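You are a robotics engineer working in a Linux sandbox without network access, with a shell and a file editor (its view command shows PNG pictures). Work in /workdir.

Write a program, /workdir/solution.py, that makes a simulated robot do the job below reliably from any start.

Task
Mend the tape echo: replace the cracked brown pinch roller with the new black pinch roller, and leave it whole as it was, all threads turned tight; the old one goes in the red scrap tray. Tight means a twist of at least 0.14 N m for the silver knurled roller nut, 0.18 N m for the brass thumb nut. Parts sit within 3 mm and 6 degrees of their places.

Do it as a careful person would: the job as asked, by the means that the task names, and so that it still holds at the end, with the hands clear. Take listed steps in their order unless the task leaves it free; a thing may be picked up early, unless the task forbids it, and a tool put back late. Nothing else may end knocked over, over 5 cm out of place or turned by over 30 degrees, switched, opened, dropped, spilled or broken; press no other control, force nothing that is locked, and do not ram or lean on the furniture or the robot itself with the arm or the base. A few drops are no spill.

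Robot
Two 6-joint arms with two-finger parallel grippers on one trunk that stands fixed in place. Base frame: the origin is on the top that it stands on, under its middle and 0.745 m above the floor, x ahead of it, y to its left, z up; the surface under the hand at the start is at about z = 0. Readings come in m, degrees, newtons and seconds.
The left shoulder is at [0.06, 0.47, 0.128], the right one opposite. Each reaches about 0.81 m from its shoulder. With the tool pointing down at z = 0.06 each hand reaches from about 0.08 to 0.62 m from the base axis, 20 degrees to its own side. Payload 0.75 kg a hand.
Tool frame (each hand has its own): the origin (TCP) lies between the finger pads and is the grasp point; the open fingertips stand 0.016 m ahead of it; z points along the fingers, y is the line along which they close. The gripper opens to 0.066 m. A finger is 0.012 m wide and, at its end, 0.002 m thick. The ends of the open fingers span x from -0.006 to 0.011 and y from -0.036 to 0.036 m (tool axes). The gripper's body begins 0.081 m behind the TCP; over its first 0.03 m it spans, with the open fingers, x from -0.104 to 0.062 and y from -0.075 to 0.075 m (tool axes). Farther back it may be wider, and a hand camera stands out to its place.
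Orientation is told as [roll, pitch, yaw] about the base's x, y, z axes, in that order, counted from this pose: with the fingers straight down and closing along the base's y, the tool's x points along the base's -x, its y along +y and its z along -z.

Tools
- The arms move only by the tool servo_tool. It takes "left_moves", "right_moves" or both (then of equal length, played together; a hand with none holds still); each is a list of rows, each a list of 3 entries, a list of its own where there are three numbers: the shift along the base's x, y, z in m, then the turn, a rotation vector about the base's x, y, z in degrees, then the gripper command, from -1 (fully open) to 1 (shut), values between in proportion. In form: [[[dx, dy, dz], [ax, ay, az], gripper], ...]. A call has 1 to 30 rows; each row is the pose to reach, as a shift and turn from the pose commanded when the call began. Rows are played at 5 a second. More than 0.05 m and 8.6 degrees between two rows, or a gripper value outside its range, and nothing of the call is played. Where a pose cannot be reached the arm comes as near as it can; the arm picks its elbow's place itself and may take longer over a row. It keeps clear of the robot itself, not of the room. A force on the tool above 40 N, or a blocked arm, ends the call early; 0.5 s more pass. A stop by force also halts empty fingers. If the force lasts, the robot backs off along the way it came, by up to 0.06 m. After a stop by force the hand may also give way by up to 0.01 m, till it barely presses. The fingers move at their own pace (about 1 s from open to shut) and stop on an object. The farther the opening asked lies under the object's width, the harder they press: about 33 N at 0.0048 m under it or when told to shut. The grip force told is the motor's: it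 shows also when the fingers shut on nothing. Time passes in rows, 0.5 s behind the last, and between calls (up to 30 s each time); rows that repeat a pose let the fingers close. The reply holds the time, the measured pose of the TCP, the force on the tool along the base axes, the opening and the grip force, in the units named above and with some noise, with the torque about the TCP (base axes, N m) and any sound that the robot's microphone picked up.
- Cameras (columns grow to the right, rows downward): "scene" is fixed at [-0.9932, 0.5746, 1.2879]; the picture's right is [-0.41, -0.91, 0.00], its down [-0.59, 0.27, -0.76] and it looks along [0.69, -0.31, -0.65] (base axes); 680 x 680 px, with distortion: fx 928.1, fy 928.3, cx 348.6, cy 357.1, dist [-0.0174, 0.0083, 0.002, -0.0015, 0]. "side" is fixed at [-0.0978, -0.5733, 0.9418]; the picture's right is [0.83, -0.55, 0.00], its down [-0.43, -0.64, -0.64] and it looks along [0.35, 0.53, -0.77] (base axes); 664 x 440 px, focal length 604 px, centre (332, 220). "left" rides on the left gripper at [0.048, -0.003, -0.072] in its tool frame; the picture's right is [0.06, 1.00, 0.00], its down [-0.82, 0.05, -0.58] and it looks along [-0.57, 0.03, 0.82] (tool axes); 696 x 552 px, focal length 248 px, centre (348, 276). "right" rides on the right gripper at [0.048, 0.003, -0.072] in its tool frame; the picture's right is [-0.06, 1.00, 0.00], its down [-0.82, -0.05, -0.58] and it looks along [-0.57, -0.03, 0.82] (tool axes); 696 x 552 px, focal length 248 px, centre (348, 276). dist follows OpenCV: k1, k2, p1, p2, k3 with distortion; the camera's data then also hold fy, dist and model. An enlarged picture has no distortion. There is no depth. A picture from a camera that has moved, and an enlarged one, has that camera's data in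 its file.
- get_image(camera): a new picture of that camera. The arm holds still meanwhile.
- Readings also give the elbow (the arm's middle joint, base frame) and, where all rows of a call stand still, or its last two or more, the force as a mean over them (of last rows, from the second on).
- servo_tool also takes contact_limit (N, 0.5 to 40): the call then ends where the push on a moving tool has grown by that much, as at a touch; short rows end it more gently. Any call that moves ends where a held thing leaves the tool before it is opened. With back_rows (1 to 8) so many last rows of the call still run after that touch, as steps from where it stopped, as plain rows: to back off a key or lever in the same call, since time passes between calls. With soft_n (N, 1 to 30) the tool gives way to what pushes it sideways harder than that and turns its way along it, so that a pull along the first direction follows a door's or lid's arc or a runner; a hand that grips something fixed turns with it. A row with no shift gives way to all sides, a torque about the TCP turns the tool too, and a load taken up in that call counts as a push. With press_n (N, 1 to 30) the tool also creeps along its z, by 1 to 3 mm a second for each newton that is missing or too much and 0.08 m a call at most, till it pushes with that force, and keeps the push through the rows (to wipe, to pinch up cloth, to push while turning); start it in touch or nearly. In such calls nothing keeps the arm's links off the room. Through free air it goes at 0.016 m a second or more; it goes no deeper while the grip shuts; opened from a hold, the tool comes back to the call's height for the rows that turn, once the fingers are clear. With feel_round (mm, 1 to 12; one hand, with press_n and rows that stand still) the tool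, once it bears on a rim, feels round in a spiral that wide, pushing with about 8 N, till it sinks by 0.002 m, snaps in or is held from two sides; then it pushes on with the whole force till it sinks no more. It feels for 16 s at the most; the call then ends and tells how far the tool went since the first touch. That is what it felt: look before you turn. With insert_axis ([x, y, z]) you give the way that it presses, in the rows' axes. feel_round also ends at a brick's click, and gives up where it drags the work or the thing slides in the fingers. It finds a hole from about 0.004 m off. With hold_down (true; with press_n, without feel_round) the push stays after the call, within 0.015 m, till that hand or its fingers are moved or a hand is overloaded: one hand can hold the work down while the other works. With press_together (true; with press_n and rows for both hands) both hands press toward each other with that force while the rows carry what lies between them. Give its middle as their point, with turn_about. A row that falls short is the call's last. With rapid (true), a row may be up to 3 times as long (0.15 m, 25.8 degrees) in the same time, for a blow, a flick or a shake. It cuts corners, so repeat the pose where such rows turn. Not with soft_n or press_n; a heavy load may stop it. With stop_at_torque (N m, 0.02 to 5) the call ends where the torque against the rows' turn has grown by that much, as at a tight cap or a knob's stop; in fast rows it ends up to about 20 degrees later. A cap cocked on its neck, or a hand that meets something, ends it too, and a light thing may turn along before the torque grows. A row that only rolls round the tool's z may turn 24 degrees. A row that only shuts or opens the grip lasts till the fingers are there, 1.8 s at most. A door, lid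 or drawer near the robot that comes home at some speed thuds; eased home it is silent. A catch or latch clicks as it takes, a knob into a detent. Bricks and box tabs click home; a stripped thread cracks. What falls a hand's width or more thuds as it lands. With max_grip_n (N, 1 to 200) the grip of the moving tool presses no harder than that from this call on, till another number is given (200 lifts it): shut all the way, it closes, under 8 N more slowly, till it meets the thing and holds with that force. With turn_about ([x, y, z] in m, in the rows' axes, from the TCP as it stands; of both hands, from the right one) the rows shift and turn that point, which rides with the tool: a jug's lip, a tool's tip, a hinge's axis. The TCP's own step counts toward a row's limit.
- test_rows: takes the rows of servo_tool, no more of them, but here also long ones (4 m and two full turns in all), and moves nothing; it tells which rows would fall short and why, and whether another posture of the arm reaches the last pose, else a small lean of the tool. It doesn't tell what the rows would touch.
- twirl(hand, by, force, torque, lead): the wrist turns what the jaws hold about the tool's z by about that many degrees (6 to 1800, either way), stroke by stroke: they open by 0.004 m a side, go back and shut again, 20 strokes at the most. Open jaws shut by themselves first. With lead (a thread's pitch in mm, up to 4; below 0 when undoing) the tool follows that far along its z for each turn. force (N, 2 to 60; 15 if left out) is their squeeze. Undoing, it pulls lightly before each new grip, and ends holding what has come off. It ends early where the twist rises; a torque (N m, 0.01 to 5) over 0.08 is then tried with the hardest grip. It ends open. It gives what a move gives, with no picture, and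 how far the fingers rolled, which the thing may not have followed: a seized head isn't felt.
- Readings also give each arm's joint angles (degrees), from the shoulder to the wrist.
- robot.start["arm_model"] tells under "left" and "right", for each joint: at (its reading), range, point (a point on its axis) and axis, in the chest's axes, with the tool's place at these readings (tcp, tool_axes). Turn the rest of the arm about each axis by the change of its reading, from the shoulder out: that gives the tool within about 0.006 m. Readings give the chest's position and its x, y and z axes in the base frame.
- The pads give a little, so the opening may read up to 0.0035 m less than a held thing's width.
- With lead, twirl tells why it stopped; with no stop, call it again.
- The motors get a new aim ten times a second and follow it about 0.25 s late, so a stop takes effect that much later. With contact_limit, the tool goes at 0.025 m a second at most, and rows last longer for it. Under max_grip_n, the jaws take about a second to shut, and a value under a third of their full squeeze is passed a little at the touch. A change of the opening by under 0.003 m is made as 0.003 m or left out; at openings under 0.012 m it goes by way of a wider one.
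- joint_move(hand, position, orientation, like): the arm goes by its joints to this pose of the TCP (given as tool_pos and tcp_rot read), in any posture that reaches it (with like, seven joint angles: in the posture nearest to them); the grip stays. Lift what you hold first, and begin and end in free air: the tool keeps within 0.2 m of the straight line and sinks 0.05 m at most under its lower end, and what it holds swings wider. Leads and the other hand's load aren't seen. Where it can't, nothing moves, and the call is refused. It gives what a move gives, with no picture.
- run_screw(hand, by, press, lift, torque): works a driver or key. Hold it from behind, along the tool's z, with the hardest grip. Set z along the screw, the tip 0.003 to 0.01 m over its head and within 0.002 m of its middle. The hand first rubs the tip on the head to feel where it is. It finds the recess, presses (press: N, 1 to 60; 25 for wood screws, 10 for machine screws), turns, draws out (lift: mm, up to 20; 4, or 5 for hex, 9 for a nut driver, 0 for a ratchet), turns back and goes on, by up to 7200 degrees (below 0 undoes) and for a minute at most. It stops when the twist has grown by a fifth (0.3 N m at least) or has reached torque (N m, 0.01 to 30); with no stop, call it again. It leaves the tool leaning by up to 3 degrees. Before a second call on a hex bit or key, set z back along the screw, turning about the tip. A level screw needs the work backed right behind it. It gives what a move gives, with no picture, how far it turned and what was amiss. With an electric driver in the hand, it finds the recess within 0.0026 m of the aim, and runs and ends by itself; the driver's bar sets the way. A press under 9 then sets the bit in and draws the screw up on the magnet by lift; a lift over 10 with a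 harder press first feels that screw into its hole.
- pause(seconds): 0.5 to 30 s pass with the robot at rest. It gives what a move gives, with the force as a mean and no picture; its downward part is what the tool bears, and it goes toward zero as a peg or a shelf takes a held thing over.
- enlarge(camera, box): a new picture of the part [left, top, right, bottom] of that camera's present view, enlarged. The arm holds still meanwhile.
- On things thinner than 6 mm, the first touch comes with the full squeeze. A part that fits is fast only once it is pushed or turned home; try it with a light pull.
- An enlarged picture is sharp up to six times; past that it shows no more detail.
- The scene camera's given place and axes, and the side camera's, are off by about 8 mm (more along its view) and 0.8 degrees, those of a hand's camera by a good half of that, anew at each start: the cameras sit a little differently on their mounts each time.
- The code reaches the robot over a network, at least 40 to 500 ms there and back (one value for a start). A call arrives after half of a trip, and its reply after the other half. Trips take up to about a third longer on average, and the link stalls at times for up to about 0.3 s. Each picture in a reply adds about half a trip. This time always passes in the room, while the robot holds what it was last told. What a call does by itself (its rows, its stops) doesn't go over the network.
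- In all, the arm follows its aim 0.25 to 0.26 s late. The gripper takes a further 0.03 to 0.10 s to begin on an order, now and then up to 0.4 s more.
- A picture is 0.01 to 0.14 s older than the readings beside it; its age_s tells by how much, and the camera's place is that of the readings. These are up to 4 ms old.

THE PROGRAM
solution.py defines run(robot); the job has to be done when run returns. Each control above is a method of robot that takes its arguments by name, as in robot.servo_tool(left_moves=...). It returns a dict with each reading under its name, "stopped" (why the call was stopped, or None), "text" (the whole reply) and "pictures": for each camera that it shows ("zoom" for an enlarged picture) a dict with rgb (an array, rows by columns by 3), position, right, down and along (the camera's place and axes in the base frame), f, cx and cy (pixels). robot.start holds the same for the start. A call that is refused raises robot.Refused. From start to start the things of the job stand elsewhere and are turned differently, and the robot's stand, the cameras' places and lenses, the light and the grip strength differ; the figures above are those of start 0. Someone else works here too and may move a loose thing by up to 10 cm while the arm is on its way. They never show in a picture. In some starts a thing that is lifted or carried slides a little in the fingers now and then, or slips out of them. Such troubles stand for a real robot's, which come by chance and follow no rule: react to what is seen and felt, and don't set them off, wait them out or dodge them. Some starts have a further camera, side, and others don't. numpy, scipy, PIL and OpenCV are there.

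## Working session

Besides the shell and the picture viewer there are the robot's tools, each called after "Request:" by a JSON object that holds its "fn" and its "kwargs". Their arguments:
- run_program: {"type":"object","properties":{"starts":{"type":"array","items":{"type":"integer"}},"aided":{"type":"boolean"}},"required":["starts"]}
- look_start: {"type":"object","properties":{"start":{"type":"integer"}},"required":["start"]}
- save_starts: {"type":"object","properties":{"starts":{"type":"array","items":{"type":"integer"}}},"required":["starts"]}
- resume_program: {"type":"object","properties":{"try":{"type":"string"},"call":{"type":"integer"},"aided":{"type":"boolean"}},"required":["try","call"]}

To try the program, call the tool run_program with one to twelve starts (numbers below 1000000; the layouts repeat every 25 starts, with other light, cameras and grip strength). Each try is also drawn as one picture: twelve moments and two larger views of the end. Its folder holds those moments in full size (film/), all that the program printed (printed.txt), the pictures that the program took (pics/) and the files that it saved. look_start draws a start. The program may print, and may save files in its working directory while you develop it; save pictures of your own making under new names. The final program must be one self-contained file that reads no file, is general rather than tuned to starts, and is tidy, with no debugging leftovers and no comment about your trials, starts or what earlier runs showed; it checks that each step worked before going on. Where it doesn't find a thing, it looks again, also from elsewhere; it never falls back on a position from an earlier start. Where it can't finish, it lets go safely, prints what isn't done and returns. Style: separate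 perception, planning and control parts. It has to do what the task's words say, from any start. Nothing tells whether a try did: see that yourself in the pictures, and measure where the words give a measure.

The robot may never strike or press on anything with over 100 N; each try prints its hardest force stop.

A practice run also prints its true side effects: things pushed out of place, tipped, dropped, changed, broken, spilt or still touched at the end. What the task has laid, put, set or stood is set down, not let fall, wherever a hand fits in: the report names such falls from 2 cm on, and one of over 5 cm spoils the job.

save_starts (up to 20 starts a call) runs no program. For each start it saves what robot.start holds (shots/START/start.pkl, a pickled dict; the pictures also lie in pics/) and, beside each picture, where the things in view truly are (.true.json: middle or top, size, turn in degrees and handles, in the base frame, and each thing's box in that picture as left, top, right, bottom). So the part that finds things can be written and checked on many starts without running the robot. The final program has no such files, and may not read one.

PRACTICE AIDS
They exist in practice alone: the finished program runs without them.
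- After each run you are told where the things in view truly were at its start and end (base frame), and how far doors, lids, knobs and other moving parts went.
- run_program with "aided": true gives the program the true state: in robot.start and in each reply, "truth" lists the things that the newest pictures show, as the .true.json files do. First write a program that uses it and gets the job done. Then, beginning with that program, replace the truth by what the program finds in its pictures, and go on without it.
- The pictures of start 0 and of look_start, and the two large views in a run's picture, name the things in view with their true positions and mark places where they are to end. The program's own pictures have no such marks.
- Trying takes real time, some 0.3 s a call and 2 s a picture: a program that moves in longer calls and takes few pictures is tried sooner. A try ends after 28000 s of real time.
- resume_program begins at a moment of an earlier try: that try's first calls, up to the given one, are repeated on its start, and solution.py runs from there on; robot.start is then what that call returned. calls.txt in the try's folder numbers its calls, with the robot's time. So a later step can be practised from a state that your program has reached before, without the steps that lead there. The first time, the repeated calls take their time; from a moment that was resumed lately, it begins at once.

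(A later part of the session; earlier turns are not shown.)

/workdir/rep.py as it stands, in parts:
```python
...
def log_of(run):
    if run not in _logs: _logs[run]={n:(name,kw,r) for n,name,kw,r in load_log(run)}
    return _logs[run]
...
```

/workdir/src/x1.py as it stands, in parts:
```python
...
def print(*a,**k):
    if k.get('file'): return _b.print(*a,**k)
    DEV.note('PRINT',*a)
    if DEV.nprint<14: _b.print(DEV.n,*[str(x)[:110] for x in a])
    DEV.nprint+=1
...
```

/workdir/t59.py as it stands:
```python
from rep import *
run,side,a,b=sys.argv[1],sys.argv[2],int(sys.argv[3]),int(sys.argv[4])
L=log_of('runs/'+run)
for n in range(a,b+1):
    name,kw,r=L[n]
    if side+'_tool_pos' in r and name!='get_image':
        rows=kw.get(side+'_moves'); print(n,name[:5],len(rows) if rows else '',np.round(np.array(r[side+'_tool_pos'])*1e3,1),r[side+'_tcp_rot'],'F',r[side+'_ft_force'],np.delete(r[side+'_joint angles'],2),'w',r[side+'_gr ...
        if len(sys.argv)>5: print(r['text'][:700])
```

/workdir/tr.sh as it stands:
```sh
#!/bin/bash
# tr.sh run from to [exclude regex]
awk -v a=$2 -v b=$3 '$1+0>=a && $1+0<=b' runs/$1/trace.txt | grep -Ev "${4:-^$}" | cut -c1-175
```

```bash
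cd /workdir
cp -r src old/src_027; ./tr.sh 027_start10 0 22 "nudge" | cut -c1-140; ./tr.sh 027_start10 440 480 "see_load" | cut -c1-170
```

```text
0 0s  ===== 0 find the tape echo
3 2s  PRINT Setback: the fingers are not in sight
7 8s  PRINT Setback: the fingers are not in sight
11 12s  find_mount [-0.4 -3.0 8.9 -0.2 -0.1 0.3]
14 17s  find_mount [-0.8 2.8 -6.6 -0.0 0.2 0.4]
16 19s  fit_in deck [3.4 2.9 3.7 -1.4 -3.1 1.8] m217 s0.98 d0.3
16 19s  fit_in deck [-11.8 1.5 -0.0 1.8 8.5 1.9] m135 s0.48 d0.5
16 19s  fit_in deck [2.2 17.5 10.7 -4.1 0.8 1.3] m74 s0.28 d0.7
16 19s  fit_in deck [-0.3 25.9 3.7 -1.6 -3.0 -8.2] m217 s0.98 d0.3
16 19s  fit_in deck [-1.1 0.3 8.1 0.6 0.8 1.2] m111 s0.33 d0.5
16 19s  fit_in deck [-1.0 -9.1 9.4 -3.1 2.3 1.4] m78 s0.29 d0.6
17 19s  fit_in deck [-0.2 0.2 -0.5 -0.0 -0.0 0.0] m216 s0.97 d0.9
19 28s  fit_in deck [-1.0 -3.3 -0.3 -0.3 0.4 -0.1] m161 s0.98 d0.4
21 33s  fit_in deck [0.6 0.5 -0.2 -0.4 0.1 0.0] m148 s0.99 d0.6
440 803s   fit_in deck [0.1 -0.5 -0.4 0.2 0.2 0.1] m200 s1.00 d0.4
440 803s   fit_in spacer [-0.0 0.0 0.2 -0.2 -0.6 0.0] m82 s1.00 d0.4
440 803s   _note spacer (41.7 29.6 70.0 y75 l0.0)
441 805s   nudge [-0.8 -0.8 -1.9 0.2 0.3 -0.0] r (42.4 30.5 102.9 y85 l0.3) F[-1, -2, -1] Mz-0.02 w34.3 g0
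442 807s   nudge [-0.5 0.9 2.5 1.1 -0.2 -0.1] r (42.3 29.0 98.5 y85 l1.1) F[1, 1, -1] Mz0.02 w34.3 g0
443 808s   nudge [0.1 -0.5 2.0 0.6 -0.2 -0.1] r (41.7 30.3 99.0 y85 l0.7) F[0, -1, 0] Mz-0.02 w34.3 g0
444 810s   nudge [-1.1 -0.8 1.4 0.5 -0.0 -0.2] r (42.8 30.6 99.6 y85 l0.5) F[3, 2, 0] Mz-0.01 w34.3 g0
445 811s   nudge [0.2 0.1 -0.5 0.7 -0.2 0.1] r (41.5 29.7 101.5 y85 l0.7) F[-2, -1, -1] Mz-0.01 w34.3 g0
445 811s   settle 5 [0.2 0.1 -0.5 0.7 -0.2 0.1]
447 815s   advance 2 of 13.5 left -0.1 r (41.5 30.4 87.9 y85 l0.8) F[-1, -1, -2] Mz0.01 w34.3 g0
448 816s   nudge [0.1 -0.2 -0.1 0.8 -0.3 -0.0] r (41.7 30.0 88.1 y85 l0.8) F[1, -1, -1] Mz-0.03 w34.3 g0
448 816s   settle 1 [0.1 -0.2 -0.1 0.8 -0.3 -0.0]
449 818s  grip r (41.4 30.2 88.3 y85 l0.9) F[0, -1, -1] Mz0.06 w21.1 g24
451 821s  travel 2 (41.4 30.2 108.3 y85 l0.9) miss 0.8
452 821s  fit_in spacer [0.3 0.3 0.0 -0.4 -0.8 0.0] m57 s0.90 d0.2
452 821s  fit_in deck [0.1 0.6 0.2 -0.1 0.1 -0.1] m192 s1.00 d0.4
452 821s  >slip_on 
454 825s   travel 2 (-0.1 -23.7 135.8 y60 l0.0) miss 2.0
455 825s   fit_in spacer [-0.2 0.0 0.0 -1.1 -0.6 -0.0] m56 s0.89 d0.2
455 825s   fit_in deck [-0.8 -0.1 -0.1 -0.2 -0.6 0.0] m262 s1.00 d0.2
457 829s   nudge [0.1 -0.2 0.1 0.3 -0.2 0.2] r (-0.0 -23.3 127.7 y60 l0.4) F[1, 0, 0] Mz-0.02 w21.1 g24
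457 829s   settle 2 [0.1 -0.2 0.1 0.3 -0.2 0.2]
458 829s   fit_in spacer [0.1 -0.0 0.0 -1.1 -1.1 -0.0] m52 s0.83 d0.2
458 829s   fit_in deck [-0.0 -0.0 0.2 -0.0 0.0 -0.0] m252 s1.00 d0.1
458 829s   line_up 6 load (0.0 -23.7 109.3 y60 l0.4)
459 831s   nudge [-0.3 0.9 2.2 0.8 -0.3 -0.1] r (0.4 -23.9 122.3 y60 l1.3) F[2, 3, 1] Mz0.00 w21.1 g24
460 832s   nudge [-0.5 -0.1 1.9 1.0 -0.8 -0.2] r (0.8 -22.8 117.4 y60 l1.7) F[2, 1, 1] Mz0.03 w20.3 g22
460 832s   advance 2 of 7.3 left -2.9 r (0.8 -22.8 117.4 y60 l1.7) F[2, 1, 1] Mz0.03 w20.3 g22
460 832s   lower_to 102.0: load (0.5 -23.5 99.1 y60 l1.7)
462 836s   advance 2 of 11.1 left -0.8 r (0.5 -23.1 105.5 y60 l1.8) F[-2, -2, 6] Mz-0.03 w20.3 g22
462 836s   lower_to 88.0: load (0.2 -23.8 87.2 y60 l1.8)
463 836s  <servo_tool> STOP stopped in row 1 (right hand): the force on the tool passed its limit at 100 N (the readings are from after the stop); the commanded pose is n
463 836s  PRINT Setback: stopped in row 1 (right hand): the force on the tool passed its limit at 100 N (the readings are from after the stop); the commanded pose is now 
464 839s  >reach_for spacer
466 841s   travel 2 (1.4 -22.1 155.2 y60 l1.8) miss 1.0
467 841s   fit_in deck [-0.1 0.5 -0.2 0.1 -0.2 0.1] m318 s0.99 d0.2
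467 841s   fit_in spacer [-1.1 0.1 1.6 -0.6 -0.7 -0.0] m74 s0.93 d0.6
467 841s   _note spacer (-0.3 -24.4 88.0 y60 l0.0)
469 845s   nudge [-0.4 -1.6 2.6 -0.8 -0.3 0.1] r (0.3 -23.0 117.4 y60 l0.8) F[2, 0, 0] Mz-0.03 w34.7 g0
470 846s   nudge [0.4 -1.3 1.1 -0.7 -0.3 0.1] r (-0.5 -23.3 118.9 y60 l0.8) F[1, 1, -1] Mz-0.01 w34.7 g0
471 848s   nudge [-0.1 0.7 0.8 -0.2 -0.2 -0.1] r (-0.1 -25.1 119.2 y60 l0.3) F[0, 0, -1] Mz0.01 w34.7 g0
471 848s   settle 4 [-0.1 0.7 0.8 -0.2 -0.2 -0.1]
472 848s   fit_in deck [0.2 -0.4 0.3 -0.0 0.1 -0.1] m269 s0.99 d0.1
472 848s   fit_in spacer [-0.0 0.0 -0.1 -0.2 -0.1 -0.0] m75 s0.91 d0.5
472 848s   _note spacer (-0.3 -24.4 88.0 y60 l0.0)
474 852s   advance 2 of 12.9 left -1.2 r (-0.2 -26.0 104.8 y60 l0.4) F[1, 1, 0] Mz-0.04 w34.7 g0
475 854s   nudge [0.6 -0.6 0.4 -0.7 -0.4 0.0] r (-0.7 -24.0 105.6 y60 l0.8) F[0, -1, -1] Mz-0.01 w34.7 g0
476 855s   nudge [-0.4 0.3 -0.1 -0.4 -0.2 0.0] r (0.2 -24.9 106.1 y60 l0.5) F[0, 0, -1] Mz-0.04 w34.7 g0
476 855s   settle 2 [-0.4 0.3 -0.1 -0.4 -0.2 0.0]
477 857s  grip r (-0.0 -24.7 106.2 y60 l0.5) F[0, 0, 0] Mz0.00 w20.3 g24
479 860s  travel 2 (-0.0 -24.7 126.2 y60 l0.5) miss 1.9
480 860s  fit_in spacer [0.9 -0.6 -0.0 -0.4 0.4 -0.0] m54 s0.87 d0.2
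480 860s  fit_in deck [-0.0 0.1 -0.2 -0.1 0.1 0.0] m247 s1.00 d0.1
480 860s  >slip_on 
```

View /workdir/runs/027_start10/film.png

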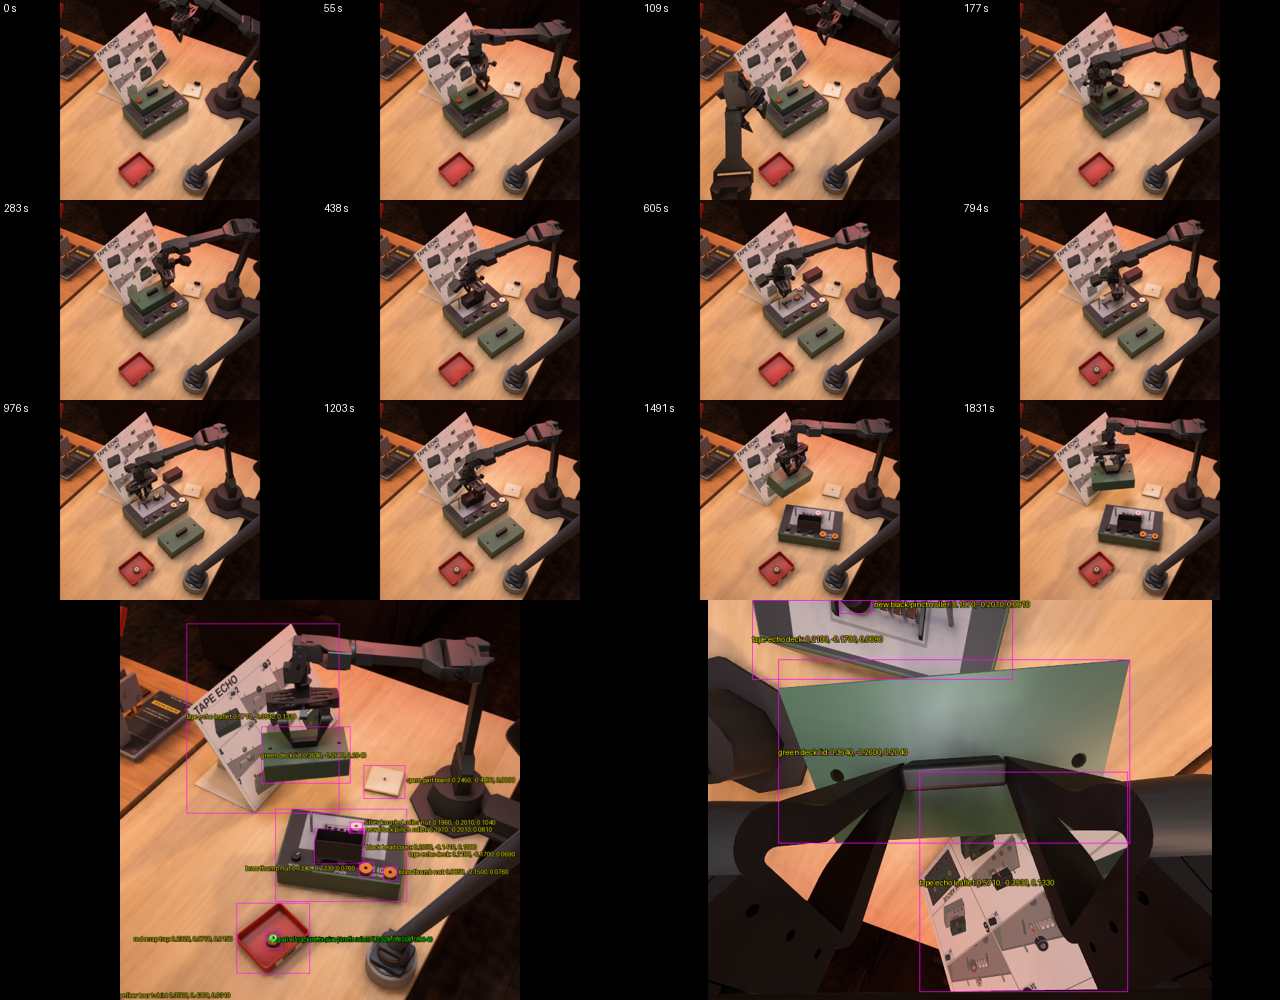

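```bash
cd /workdir && python3 t59.py 027_start10 right 460 465 | cut -c1-170; python3 - <<'E'
from rep import *
L=log_of('runs/027_start10'); print(L[463][1]); print(L[463][2]['text'][:900])
E
./tr.sh 027_start10 690 812 "see_load|nudge|settle" | cut -c1-150
```

```text
460 servo 4 [ 342.7 -253.9  116.6] [-2.8, 2.5, 43.4] F [1.5, 1.3, 0.8] [ 39.1   4.6 106.2  -3.1  71.6  -3.4] w 0.0203 
461 servo 5 [ 342.4 -254.   108.5] [-2.8, 2.8, 43.4] F [-3.1, -0.4, -1.2] [ 39.1   5.2 107.   -3.2  70.4  -3.4] w 0.0203 
462 servo 5 [ 342.3 -253.9  104.7] [-2.8, 2.6, 43.5] F [-2.3, -1.8, 5.7] [ 39.1   5.4 107.5  -3.2  69.5  -3.4] w 0.0203 
463 servo 1 [ 342.  -253.6  107.5] [-2.8, 2.2, 43.7] F [-1.2, -0.9, 0.1] [ 39.2   4.9 107.6  -3.2  69.5  -3.4] w 0.0207 stopped in row 1 (right hand): the force on the to
464 servo 7 [ 343.6 -253.8  159.4] [-2.7, 1.8, 43.3] F [-1.3, -1.2, -0.7] [ 38.9   1.9 101.   -2.9  78.8  -3.8] w 0.0347 
465 joint  [ 344.1 -253.7  159.6] [-2.8, 1.6, 43.3] F [1.2, 1.0, 2.2] [ 38.9   1.9 101.   -2.9  78.6  -3.8] w 0.0347 
{'right_moves': [[[0.0, 0.0, 0.0], [0.0, 0.0, 0.0], -0.039393939393939315]]}
clock: 836.5
left_tool_pos: [0.2811, 0.4141, 0.2966]
left_tcp_rot: [-1.6, 1.4, -0.1]
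left_ft_force: [0.1, 0.9, 0.6]
left_mean force: [1.52, -2.58, 1.31]
left_moment: [0.0, 0.0, 0.01]
left_gripper_width: 0.0441
left_grasp_force: 0.0
left_joint angles: [12.6, -22.6, 0.0, 99.5, 1.9, 104.2, 12.9]
left_elbow: [0.001, 0.483, 0.4281]
right_tool_pos: [0.342, -0.2536, 0.1075]
right_tcp_rot: [-2.8, 2.2, 43.7]
right_ft_force: [-1.2, -0.9, 0.1]
right_mean force: [-214.78, -139.2, 321.6]
right_moment: [0.04, -0.1, 0.02]
right_gripper_width: 0.0207
right_grasp_force: 23.2
right_joint angles: [39.2, 4.9, 0.0, 107.6, -3.2, 69.5, -3.4]
right_elbow: [0.1259, -0.4159, 0.4221]
right joints allow a turn about the tool's z of: [170.0, -170.0]
chest position: [-0.0001, -0.0001, 0.128]
chest axes: [[1.0, 0.0, 0.0], [0.0, 1.0, 0.0], [0.0, 0.0, 1.0]]
stops so far: 1, the hardest at 100 N
stopped in row 1 (right h
692 1203s   fit_in head cover [-0.0 0.2 -0.0 -1.0 0.1 0.0] m39 s0.65 d0.2
692 1203s   fit_in deck [-0.1 0.3 -0.1 -0.0 -0.1 -0.0] m139 s0.99 d0.6
692 1203s   line_up 27 load (1.0 -4.4 77.9 y0 l1.7)
695 1208s   advance 3 of 5.9 left 4.2 r (-0.3 -2.1 118.8 y90 l2.4) F[-2, -1, 1] Mz-0.02 w46.8 g32
695 1208s   lower_to 72.0: load (1.1 -3.3 76.2 y1 l1.7)
697 1212s   travel 2 (-1.4 -0.0 130.1 y90 l0.8) miss 1.8
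698 1212s   fit_in head cover [0.0 0.3 0.0 -2.2 -0.0 0.4] m44 s0.73 d0.1
698 1212s   fit_in deck [0.1 -0.1 -0.2 0.0 0.1 0.0] m125 s1.00 d0.6
704 1220s   fit_in head cover [-0.1 0.5 0.0 1.6 -1.1 -1.4] m40 s0.67 d0.1
704 1220s   fit_in deck [0.1 -0.5 0.2 0.1 -0.0 0.0] m119 s1.00 d0.2
710 1228s   fit_in head cover [-0.1 0.2 0.0 2.9 -1.0 -0.8] m40 s0.66 d0.1
710 1228s   fit_in deck [0.1 0.1 -0.0 -0.0 -0.0 -0.0] m118 s1.00 d0.2
716 1236s   fit_in head cover [0.2 -1.2 0.0 6.5 1.9 -1.0] m32 s0.53 d0.2
716 1236s   fit_in deck [-0.2 0.5 0.0 -0.1 0.0 -0.0] m113 s1.00 d0.6
722 1244s   fit_in head cover [0.0 0.2 -0.0 -5.1 1.1 2.4] m39 s0.65 d0.2
722 1244s   fit_in deck [0.2 -0.4 0.2 0.1 0.0 0.0] m145 s0.99 d0.4
722 1244s   line_up 27 load (-0.4 -3.7 78.3 y2 l5.4)
726 1251s   advance 4 of 6.3 left 2.6 r (-0.1 0.1 117.0 y92 l10.2) F[4, 3, 8] Mz-0.30 w46.8 g32
726 1251s   lower_to 72.0: load (0.5 -3.9 74.7 y2 l5.9)
727 1252s   advance 1 of 2.2 left 2.0 r (-0.1 0.1 116.8 y92 l10.2) F[5, 7, 12] Mz-0.34 w46.8 g32
727 1252s   lower_to 72.5: load (0.6 -3.9 74.5 y2 l5.9)
728 1256s  <servo_tool>  heard: snap
728 1256s  press r (-0.5 0.5 115.5 y92 l8.5) F[2, 7, 29] Mz-0.30 w47.2 g32
729 1257s  grip r (-1.2 -6.1 100.0 y92 l10.5) F[0, 1, 3] Mz-0.06 w60.8 g0
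731 1259s  fit_in deck [-0.3 -0.5 0.0 0.0 -0.1 -0.1] m233 s0.98 d0.2
731 1259s  fit_in head cover [-0.9 -0.5 -3.9 4.1 -0.2 -1.3] m72 s0.97 d0.2
731 1259s  _note head cover (0.0 0.0 70.0 y-0 l0.0)
732 1260s  grip r (-1.7 -6.3 134.3 y94 l13.7) F[-1, -1, -1] Mz0.00 w60.8 g0
732 1260s  CHECKPOINT 14
732 1260s  ===== 14 fit the lid
732 1260s  >reach_for lid
735 1268s   <servo_tool>  heard: pop
735 1268s   travel 3 (-197.9 6.5 121.9 y-1 l14.0) miss 4.4
736 1268s   fit_in lid [2.0 -3.3 -1.2 -0.6 0.5 -0.8] m17 s0.13 d0.8
736 1268s   fit_in lid [6.8 33.2 -1.0 22.2 -23.1 -10.8] m39 s0.29 d0.6
736 1268s  PRINT Setback: the lid is not where it was
737 1271s  >search lid
738 1275s   travel 1 (-211.9 42.1 215.9 y95 l8.5) miss 3.9
739 1275s   fit_in lid [-5.1 -0.3 -7.5 -0.0 -0.3 3.7] m143 s0.77 d0.4
739 1275s   _note lid (-283.4 73.8 -3.5 y-46 l0.0)
739 1275s  >reach_for lid
741 1283s   travel 2 (-271.7 61.6 119.0 y-46 l14.0) miss 4.4
742 1283s   fit_in lid [0.8 0.3 0.1 0.1 -1.1 0.2] m128 s0.98 d0.2
742 1283s   _note lid (-282.7 73.5 -3.5 y-46 l0.0)
748 1291s   fit_in lid [-0.2 0.2 0.3 0.0 -1.3 -0.1] m123 s0.99 d0.2
748 1291s   _note lid (-282.6 73.7 -3.2 y-46 l0.0)
752 1298s   advance 3 of 25.2 left -1.5 r (-277.9 67.9 68.6 y-46 l13.6) F[0, 1, -1] Mz0.05 w65.9 g0
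754 1301s  grip r (-278.8 69.9 71.9 y-46 l14.3) F[0, -2, 0] Mz0.07 w55.4 g31
754 1301s  >slip_on 
755 1303s   <servo_tool> STOP stopped in row 7 (right hand): the held thing left the tool; the commanded pose is now the measured one 
755 1303s  PRINT Setback: the lid slipped out of the fingers
756 1304s  grip r (-278.1 69.5 143.7 y-46 l14.1) F[0, 0, 0] Mz0.00 w21.8 g0
757 1306s  >search lid
760 1315s   travel 3 (-262.9 19.6 234.9 y103 l13.3) miss 1.9
761 1315s   fit_in lid [-0.5 0.9 -4.5 -10.0 15.7 2.3] m101 s0.55 d0.7
761 1315s   fit_in lid [-3.5 1.4 -7.8 -0.4 4.8 1.9] m120 s0.63 d0.5
761 1315s   fit_in lid [-3.9 11.8 -18.6 -5.8 0.5 2.8] m123 s0.66 d0.4
761 1315s   fit_in lid [-2.2 10.5 -7.0 -0.8 0.9 3.1] m103 s0.54 d0.5
762 1321s   travel 1 (-303.5 13.4 220.1 y-166 l17.2) miss 0.6
763 1321s   fit_in lid [-1.7 -22.6 -9.1 -0.3 -0.7 2.7] m132 s0.97 d0.5
763 1321s   _note lid (-285.9 68.1 -5.1 y-47 l0.0)
763 1321s  >reach_for lid
765 1333s   travel 2 (-274.4 55.7 117.4 y-47 l14.0) miss 1.5
766 1333s   fit_in lid [0.2 0.7 1.9 0.2 -1.1 0.1] m126 s0.98 d0.2
766 1333s   _note lid (-285.3 68.4 -3.2 y-47 l0.0)
768 1335s   fit_in lid [-0.4 0.0 0.0 0.2 -1.1 0.0] m122 s0.98 d0.2
768 1335s   _note lid (-285.5 68.8 -3.2 y-47 l0.0)
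775 1346s   advance 3 of 24.7 left 0.1 r (-283.0 63.6 70.7 y-47 l13.7) F[0, 0, -1] Mz0.03 w65.5 g0
779 1352s  grip r (-281.9 65.4 71.7 y-47 l14.1) F[0, 0, 0] Mz-0.01 w55.4 g32
779 1352s  >slip_on 
781 1360s   travel 2 (4.9 0.4 172.9 y-0 l14.1) miss 3.3
782 1360s   fit_in lid [0.0 0.0 -0.0 0.2 -0.7 0.0] m100 s0.89 d0.2
782 1360s   fit_in deck [0.8 -1.3 -1.2 -0.7 -0.4 -0.3] m15 s0.19 d2.8
782 1360s   fit_in deck [8.7 -4.9 15.9 -3.3 1.4 -1.1] m20 s0.25 d9.0
788 1369s   fit_in lid [-0.0 0.1 -0.0 -0.1 0.1 0.0] m100 s0.89 d0.2
788 1369s   fit_in deck [0.9 0.4 -0.1 -0.0 -0.2 -0.5] m13 s0.16 d2.8
788 1369s   fit_in deck [9.8 -3.8 24.0 -2.5 0.0 -1.0] m23 s0.23 d6.7
794 1377s   fit_in lid [0.0 0.0 -0.0 -0.0 0.0 -0.0] m102 s0.91 d0.2
794 1377s   fit_in deck [-0.2 0.4 0.4 -0.2 0.1 -0.9] m16 s0.20 d2.8
794 1377s   fit_in deck [7.7 -6.1 14.5 -3.4 1.2 -0.6] m14 s0.17 d9.3
800 1385s   fit_in lid [0.0 -0.0 -0.0 0.0 0.0 -0.0] m104 s0.93 d0.2
800 1385s   fit_in deck [0.7 0.4 -0.0 -0.0 -0.1 -0.5] m16 s0.20 d2.8
800 1385s   fit_in deck [7.9 -7.8 21.4 -2.4 -0.3 -1.4] m19 s0.19 d7.2
804 1390s   fit_in lid [-0.0 0.0 0.0 -0.0 -0.0 0.0] m104 s0.93 d0.2
804 1390s   fit_in deck [-1.5 -0.3 0.5 -0.5 0.4 -0.7] m12 s0.17 d2.8
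804 1390s   fit_in deck [11.0 -4.3 22.2 -2.3 1.0 -1.1] m19 s0.19 d7.3
804 1390s   line_up 25 load (0.5 0.3 90.3 y0 l0.4)
804 1390s  PRINT Setback: the tape echo is not where it was
807 1397s  fit_in deck [-9.5 1.9 16.8 -6.9 -2.1 -0.3] m169 s0.43 d0.9
807 1397s  fit_in deck [-12.2 -1.7 -21.7 -6.7 0.4 6.0] m121 s0.34 d1.0
807 1397s  fit_in deck [-3.1 17.1 11.6 2.7 -2.0 13.6] m73 s0.19 d1.7
807 1397s  fit_in deck [5.7 -5.1 8.4 -1.6 3.5 5.4] m68 s0.15 d1.0
807 1397s  fit_in deck [-11.1 1.6 13.5 4.5 -1.7 12.7] m71 s0.19 d1.2
807 1397s  fit_in deck [18.7 5.4 -35.3 -0.7 -2.0 -0.0] m166 s0.51 d1.0
809 1408s  fit_in deck [9.6 -1.5 -9.5 -0.1 9.3 2.0] m140 s0.40 d0.7
809 1408s  fit_in deck [1.7 0.1 -10.2 -0.3 9.5 2.2] m115 s0.32 d10.0
809 1408s  fit_in deck [-1.0 7.3 5.4 0.8 -3.2 -3.6] m106 s0.34 d1.1
809 1408s  fit_in deck [-5.3 20.1 -16.5 -2.3 -16.8 -3.2] m112 s0.30 d1.2
809 1408s  fit_in deck [-3.1 0.9 -1.0 -0.9 -11.5 3.2] m119 s0.45 d1.3
809 1408s  fit_in deck [-7.1 -20.7 -27.9 -0.1 7.4 2.1] m160 s0.45 d0.9
812 1421s  fit_in deck [2.3 9.8 -5.1 -2.0 -5.3 -3.7] m96 s0.21 d0.8
812 1421s  fit_in deck [-9.1 -5.2 2.4 2.6 -8.6 2.2] m165 s0.39 d0.8
812 1421s  fit_in deck [0.2 11.9 3.2 10.7 -0.8 1.4] m105 s0.24 d1.0
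812 1421s  fit_in deck [-3.5 -1.4 -12.7 7.1 -2.1 6.0] m108 s0.26 d1.0
812 1421s  fit_in deck [-9.0 -21.2 1.8 0.9 -8.8 1.3] m149 s0.35 d0.7
812 1421s  fit_in deck [0.1 0.9 -16.2 -7.4 -1.6 3.5] m87 s0.20 d0.7
812 1421s  PRINT Setback: the tape echo is not in sight
```

```bash
cd /workdir && ls && wc -l src/*.py && ls runs | tail -30
```

```text
ana.py
build.sh
calib.pkl
devlog.py
discs.pkl
e1.py
e2.py
e3.py
ed.py
exp_base.py
fit0.py
m.png
meas.py
montage.py
off.py
old
old_e_hand.py
pics
rep.py
runs
shots
solution.py
src
start0
surv.py
t1.py
t10.py
t11.py
t2.py
t20.py
t21.py
t22.py
t23.py
t24.py
t25.py
t26.py
t3.py
t30.py
t31.py
t32.py
t33.py
t34.py
t35.py
t36.py
t37.py
t38.py
t39.py
t4.py
t40.py
t41.py
t42.py
t43.py
t44.py
t45.py
t46.py
t47.py
t48.py
t49.py
t5.py
t50.py
t51.py
t52.py
t53.py
t54.py
t55.py
t56.py
t57.py
t58.py
t59.py
t6.py
t60.py
t61.py
t7.py
t8.py
t9.py
t_disc.py
tmp
tr.sh
v.png
v1.png
   96 src/a_head.py
  175 src/b_edges.py
  329 src/c_models.py
  113 src/d_find.py
   87 src/dev.py
  167 src/e_plan.py
  387 src/f_hand.py
  455 src/g_work.py
  169 src/h_job.py
    4 src/res.py
   23 src/x1.py
   15 src/x2.py
 2020 total
017_start6
018_start6
019_start6
020_start6
021_start0
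021_start14
021_start18
021_start3
021_start4
021_start9
022_start3
023_start0
023_start1
023_start12
023_start16
023_start2
023_start4
024_start2
025_start1
026_start0
027_start10
027_start11
027_start13
027_start15
027_start17
027_start19
027_start25
027_start5
027_start7
027_start8
```

```bash
cd /workdir && cat src/h_job.py
```

```text
# ======================================================================
# The job
# ======================================================================

ATTEMPTS = 7


class Repair:
    """The steps of the repair. One hand works at a time, and each step can be begun again after a setback."""

    def __init__(self, robot):
        self.setbacks = (Setback, robot.Refused)
        self.bench = Bench()
        self.right, self.left = Worker(robot, "right", self.bench), Worker(robot, "left", self.bench)
        self.busy = self.right

    def steps(self):
        bench = self.bench
        upper = [*bench.thumb_nuts, bench.lid, bench.cover, bench.roller_nut, bench.spacer]
        return ([("find the tape echo", self.find_deck), ("find the new roller", self.survey_right),
                 ("find the scrap tray", self.survey_left)]
                + [(f"take off the {part.name}", partial(self.set_aside, part)) for part in upper]
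                + [("put the old roller in the scrap tray", self.scrap_old_roller)]
                + [(f"fit the {part.name}", partial(self.fit, part)) for part in [bench.new_roller] + upper[::-1]]
                + [("take the hands away", self.finish)])

    def attempt(self, step):
        """Does a step, freeing the hand and beginning again after each setback."""
        for again in range(ATTEMPTS):
            try:
                if again:
                    self.busy.back_off()
                if self.busy.astray:
                    self.regain_deck()
                step()
                return True
            except self.setbacks as setback:
                print(f"Setback: {setback}")
        return False

    def give_up(self):
        """Lays down what is held and takes the hand away."""
        if self.busy.hand.load:
            self.attempt(self.busy.lay_aside)
        self.attempt(self.busy.rest)

    # ---- sharing the work between the hands

    def other(self, worker):
        return self.left if worker is self.right else self.right

    def fitter(self, part):
        """The hand that takes a part off its pins and puts it on: the right one, but for a nut far to the left."""
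        left, right = (norm(part.home[:3, 3] - worker.hand.shoulder) for worker in (self.left, self.right))
        return self.left if part in self.bench.thumb_nuts and left < right - 0.03 else self.right

    def turn_to(self, worker):
        if worker is not self.busy:
            self.busy.rest()
            self.busy = worker
        return worker

    def locate(self, part):
        """Searches for a part whose place is not known, with the busy hand and then with the other."""
        if part.pose is None and not self.busy.search(part):
            if self.busy.hand.load or not self.turn_to(self.other(self.busy)).search(part):
                raise Setback(f"the {part.name} is not in sight")

    def regain_deck(self):
        """Searches for the deck after it was not seen where it stood."""
        worker, idle, before = self.busy, self.other(self.busy).hand, self.busy.hand.frame
        worker.search_deck(worker.views_of((0, 0, DECK_TOP), 0.26))
        shift = at_height(levelled(worker.hand.frame @ inv(before)), 0)
        if norm(shift[:3, 3]) > 0.015 or abs(yaw_of(shift)) > 0.06:
            idle.frame = shift @ idle.frame
            self.bench.follow_deck(shift)

    def fetch(self, worker, part):
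        """Gets a part into a worker's hand, by way of the other hand where that is needed."""
        helper = self.other(worker)
        if part not in (worker.hand.load, helper.hand.load):
            self.locate(part)
            if part.on_pins:
                direct = worker is self.fitter(part)
            else:
                direct = worker.can_take(part) or not helper.can_take(part)
            self.turn_to(worker if direct else helper).take(part)
        if helper.hand.load is part:
            place = plan_handover(helper.hand, worker.hand, part, self.bench)
            if place is None:
                raise Setback(f"there is no place to hand over the {part.name}")
            helper.put(place)
            self.locate(part)
            self.turn_to(worker).take(part)

    def fetch_square(self, worker, part):
        """Fetches a part; a disc that sits askew in the fingers is laid down flat and taken again."""
        self.fetch(worker, part)
        if isinstance(part, Disc):
            worker.travel(raised(worker.hand.pose, 0.02))
            worker.observe()
            if not worker.holds_square:
                self.set_aside(part)
                self.fetch(worker, part)

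    # ---- the steps

    def find_deck(self):
        right, left = self.right, self.left
        left.find_mount(left.resting_pose())
        right.find_mount(right.lookout(LOOKOUTS["right"][0]))
        right.search_deck([right.lookout(place) for place in LOOKOUTS["right"]])
        right.calibrate([down_pose(place, right.hand.bearing(np.array(place)) - np.radians(roll))
                         for place, roll in GAUGING_VIEWS])

    def survey_right(self):
        right, roller = self.turn_to(self.right), self.bench.new_roller
        right.survey(roller, 3)
        if roller.pose is None and not right.search(roller):
            raise Setback("the new roller is not in sight")

    def survey_left(self):
        left = self.turn_to(self.left)
        left.hand.frame = self.right.hand.frame
        views = left.views_of((-0.02, 0.02, DECK_TOP), 0.26)
        left.search_deck(views)
        left.calibrate(views[1:])
        left.survey(self.bench.tray, 2)
        self.locate(self.bench.tray)

    def set_aside(self, part):
        self.fetch(self.fitter(part), part)
        self.busy.lay_aside()
        self.locate(part)

    def scrap_old_roller(self):
        left, roller, tray = self.left, self.bench.old_roller, self.bench.tray
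        self.fetch(left, roller)
        if tray.pose is not None:
            left.travel(left.hand.eased(down_pose(tray.position + [0, 0, 0.13], left.hand.bearing(tray.position))))
            left.see(tray)
        self.locate(tray)
        left.put(raised(tray.pose, tray.FLOOR))
        self.locate(roller)
        if not tray.holds(roller):
            raise Setback("the old roller is not in the tray")

    def fit(self, part):
        worker = self.fitter(part)
        if part is not self.busy.hand.load:
            self.locate(part)
        if not (isinstance(part, Nut) and part.on_thread):
            self.fetch_square(worker, part)
        self.turn_to(worker).install(part)

    def finish(self):
        self.busy.rest()


def run(robot):
    repair = Repair(robot)
    steps = repair.steps()
    for done, (_, step) in enumerate(steps):
        if not repair.attempt(step):
            repair.give_up()
            print("Not done: " + "; ".join(name for name, _ in steps[done:]))
            return
    print("Done: the tape echo has its new pinch roller, and the old one is in the scrap tray.")
```

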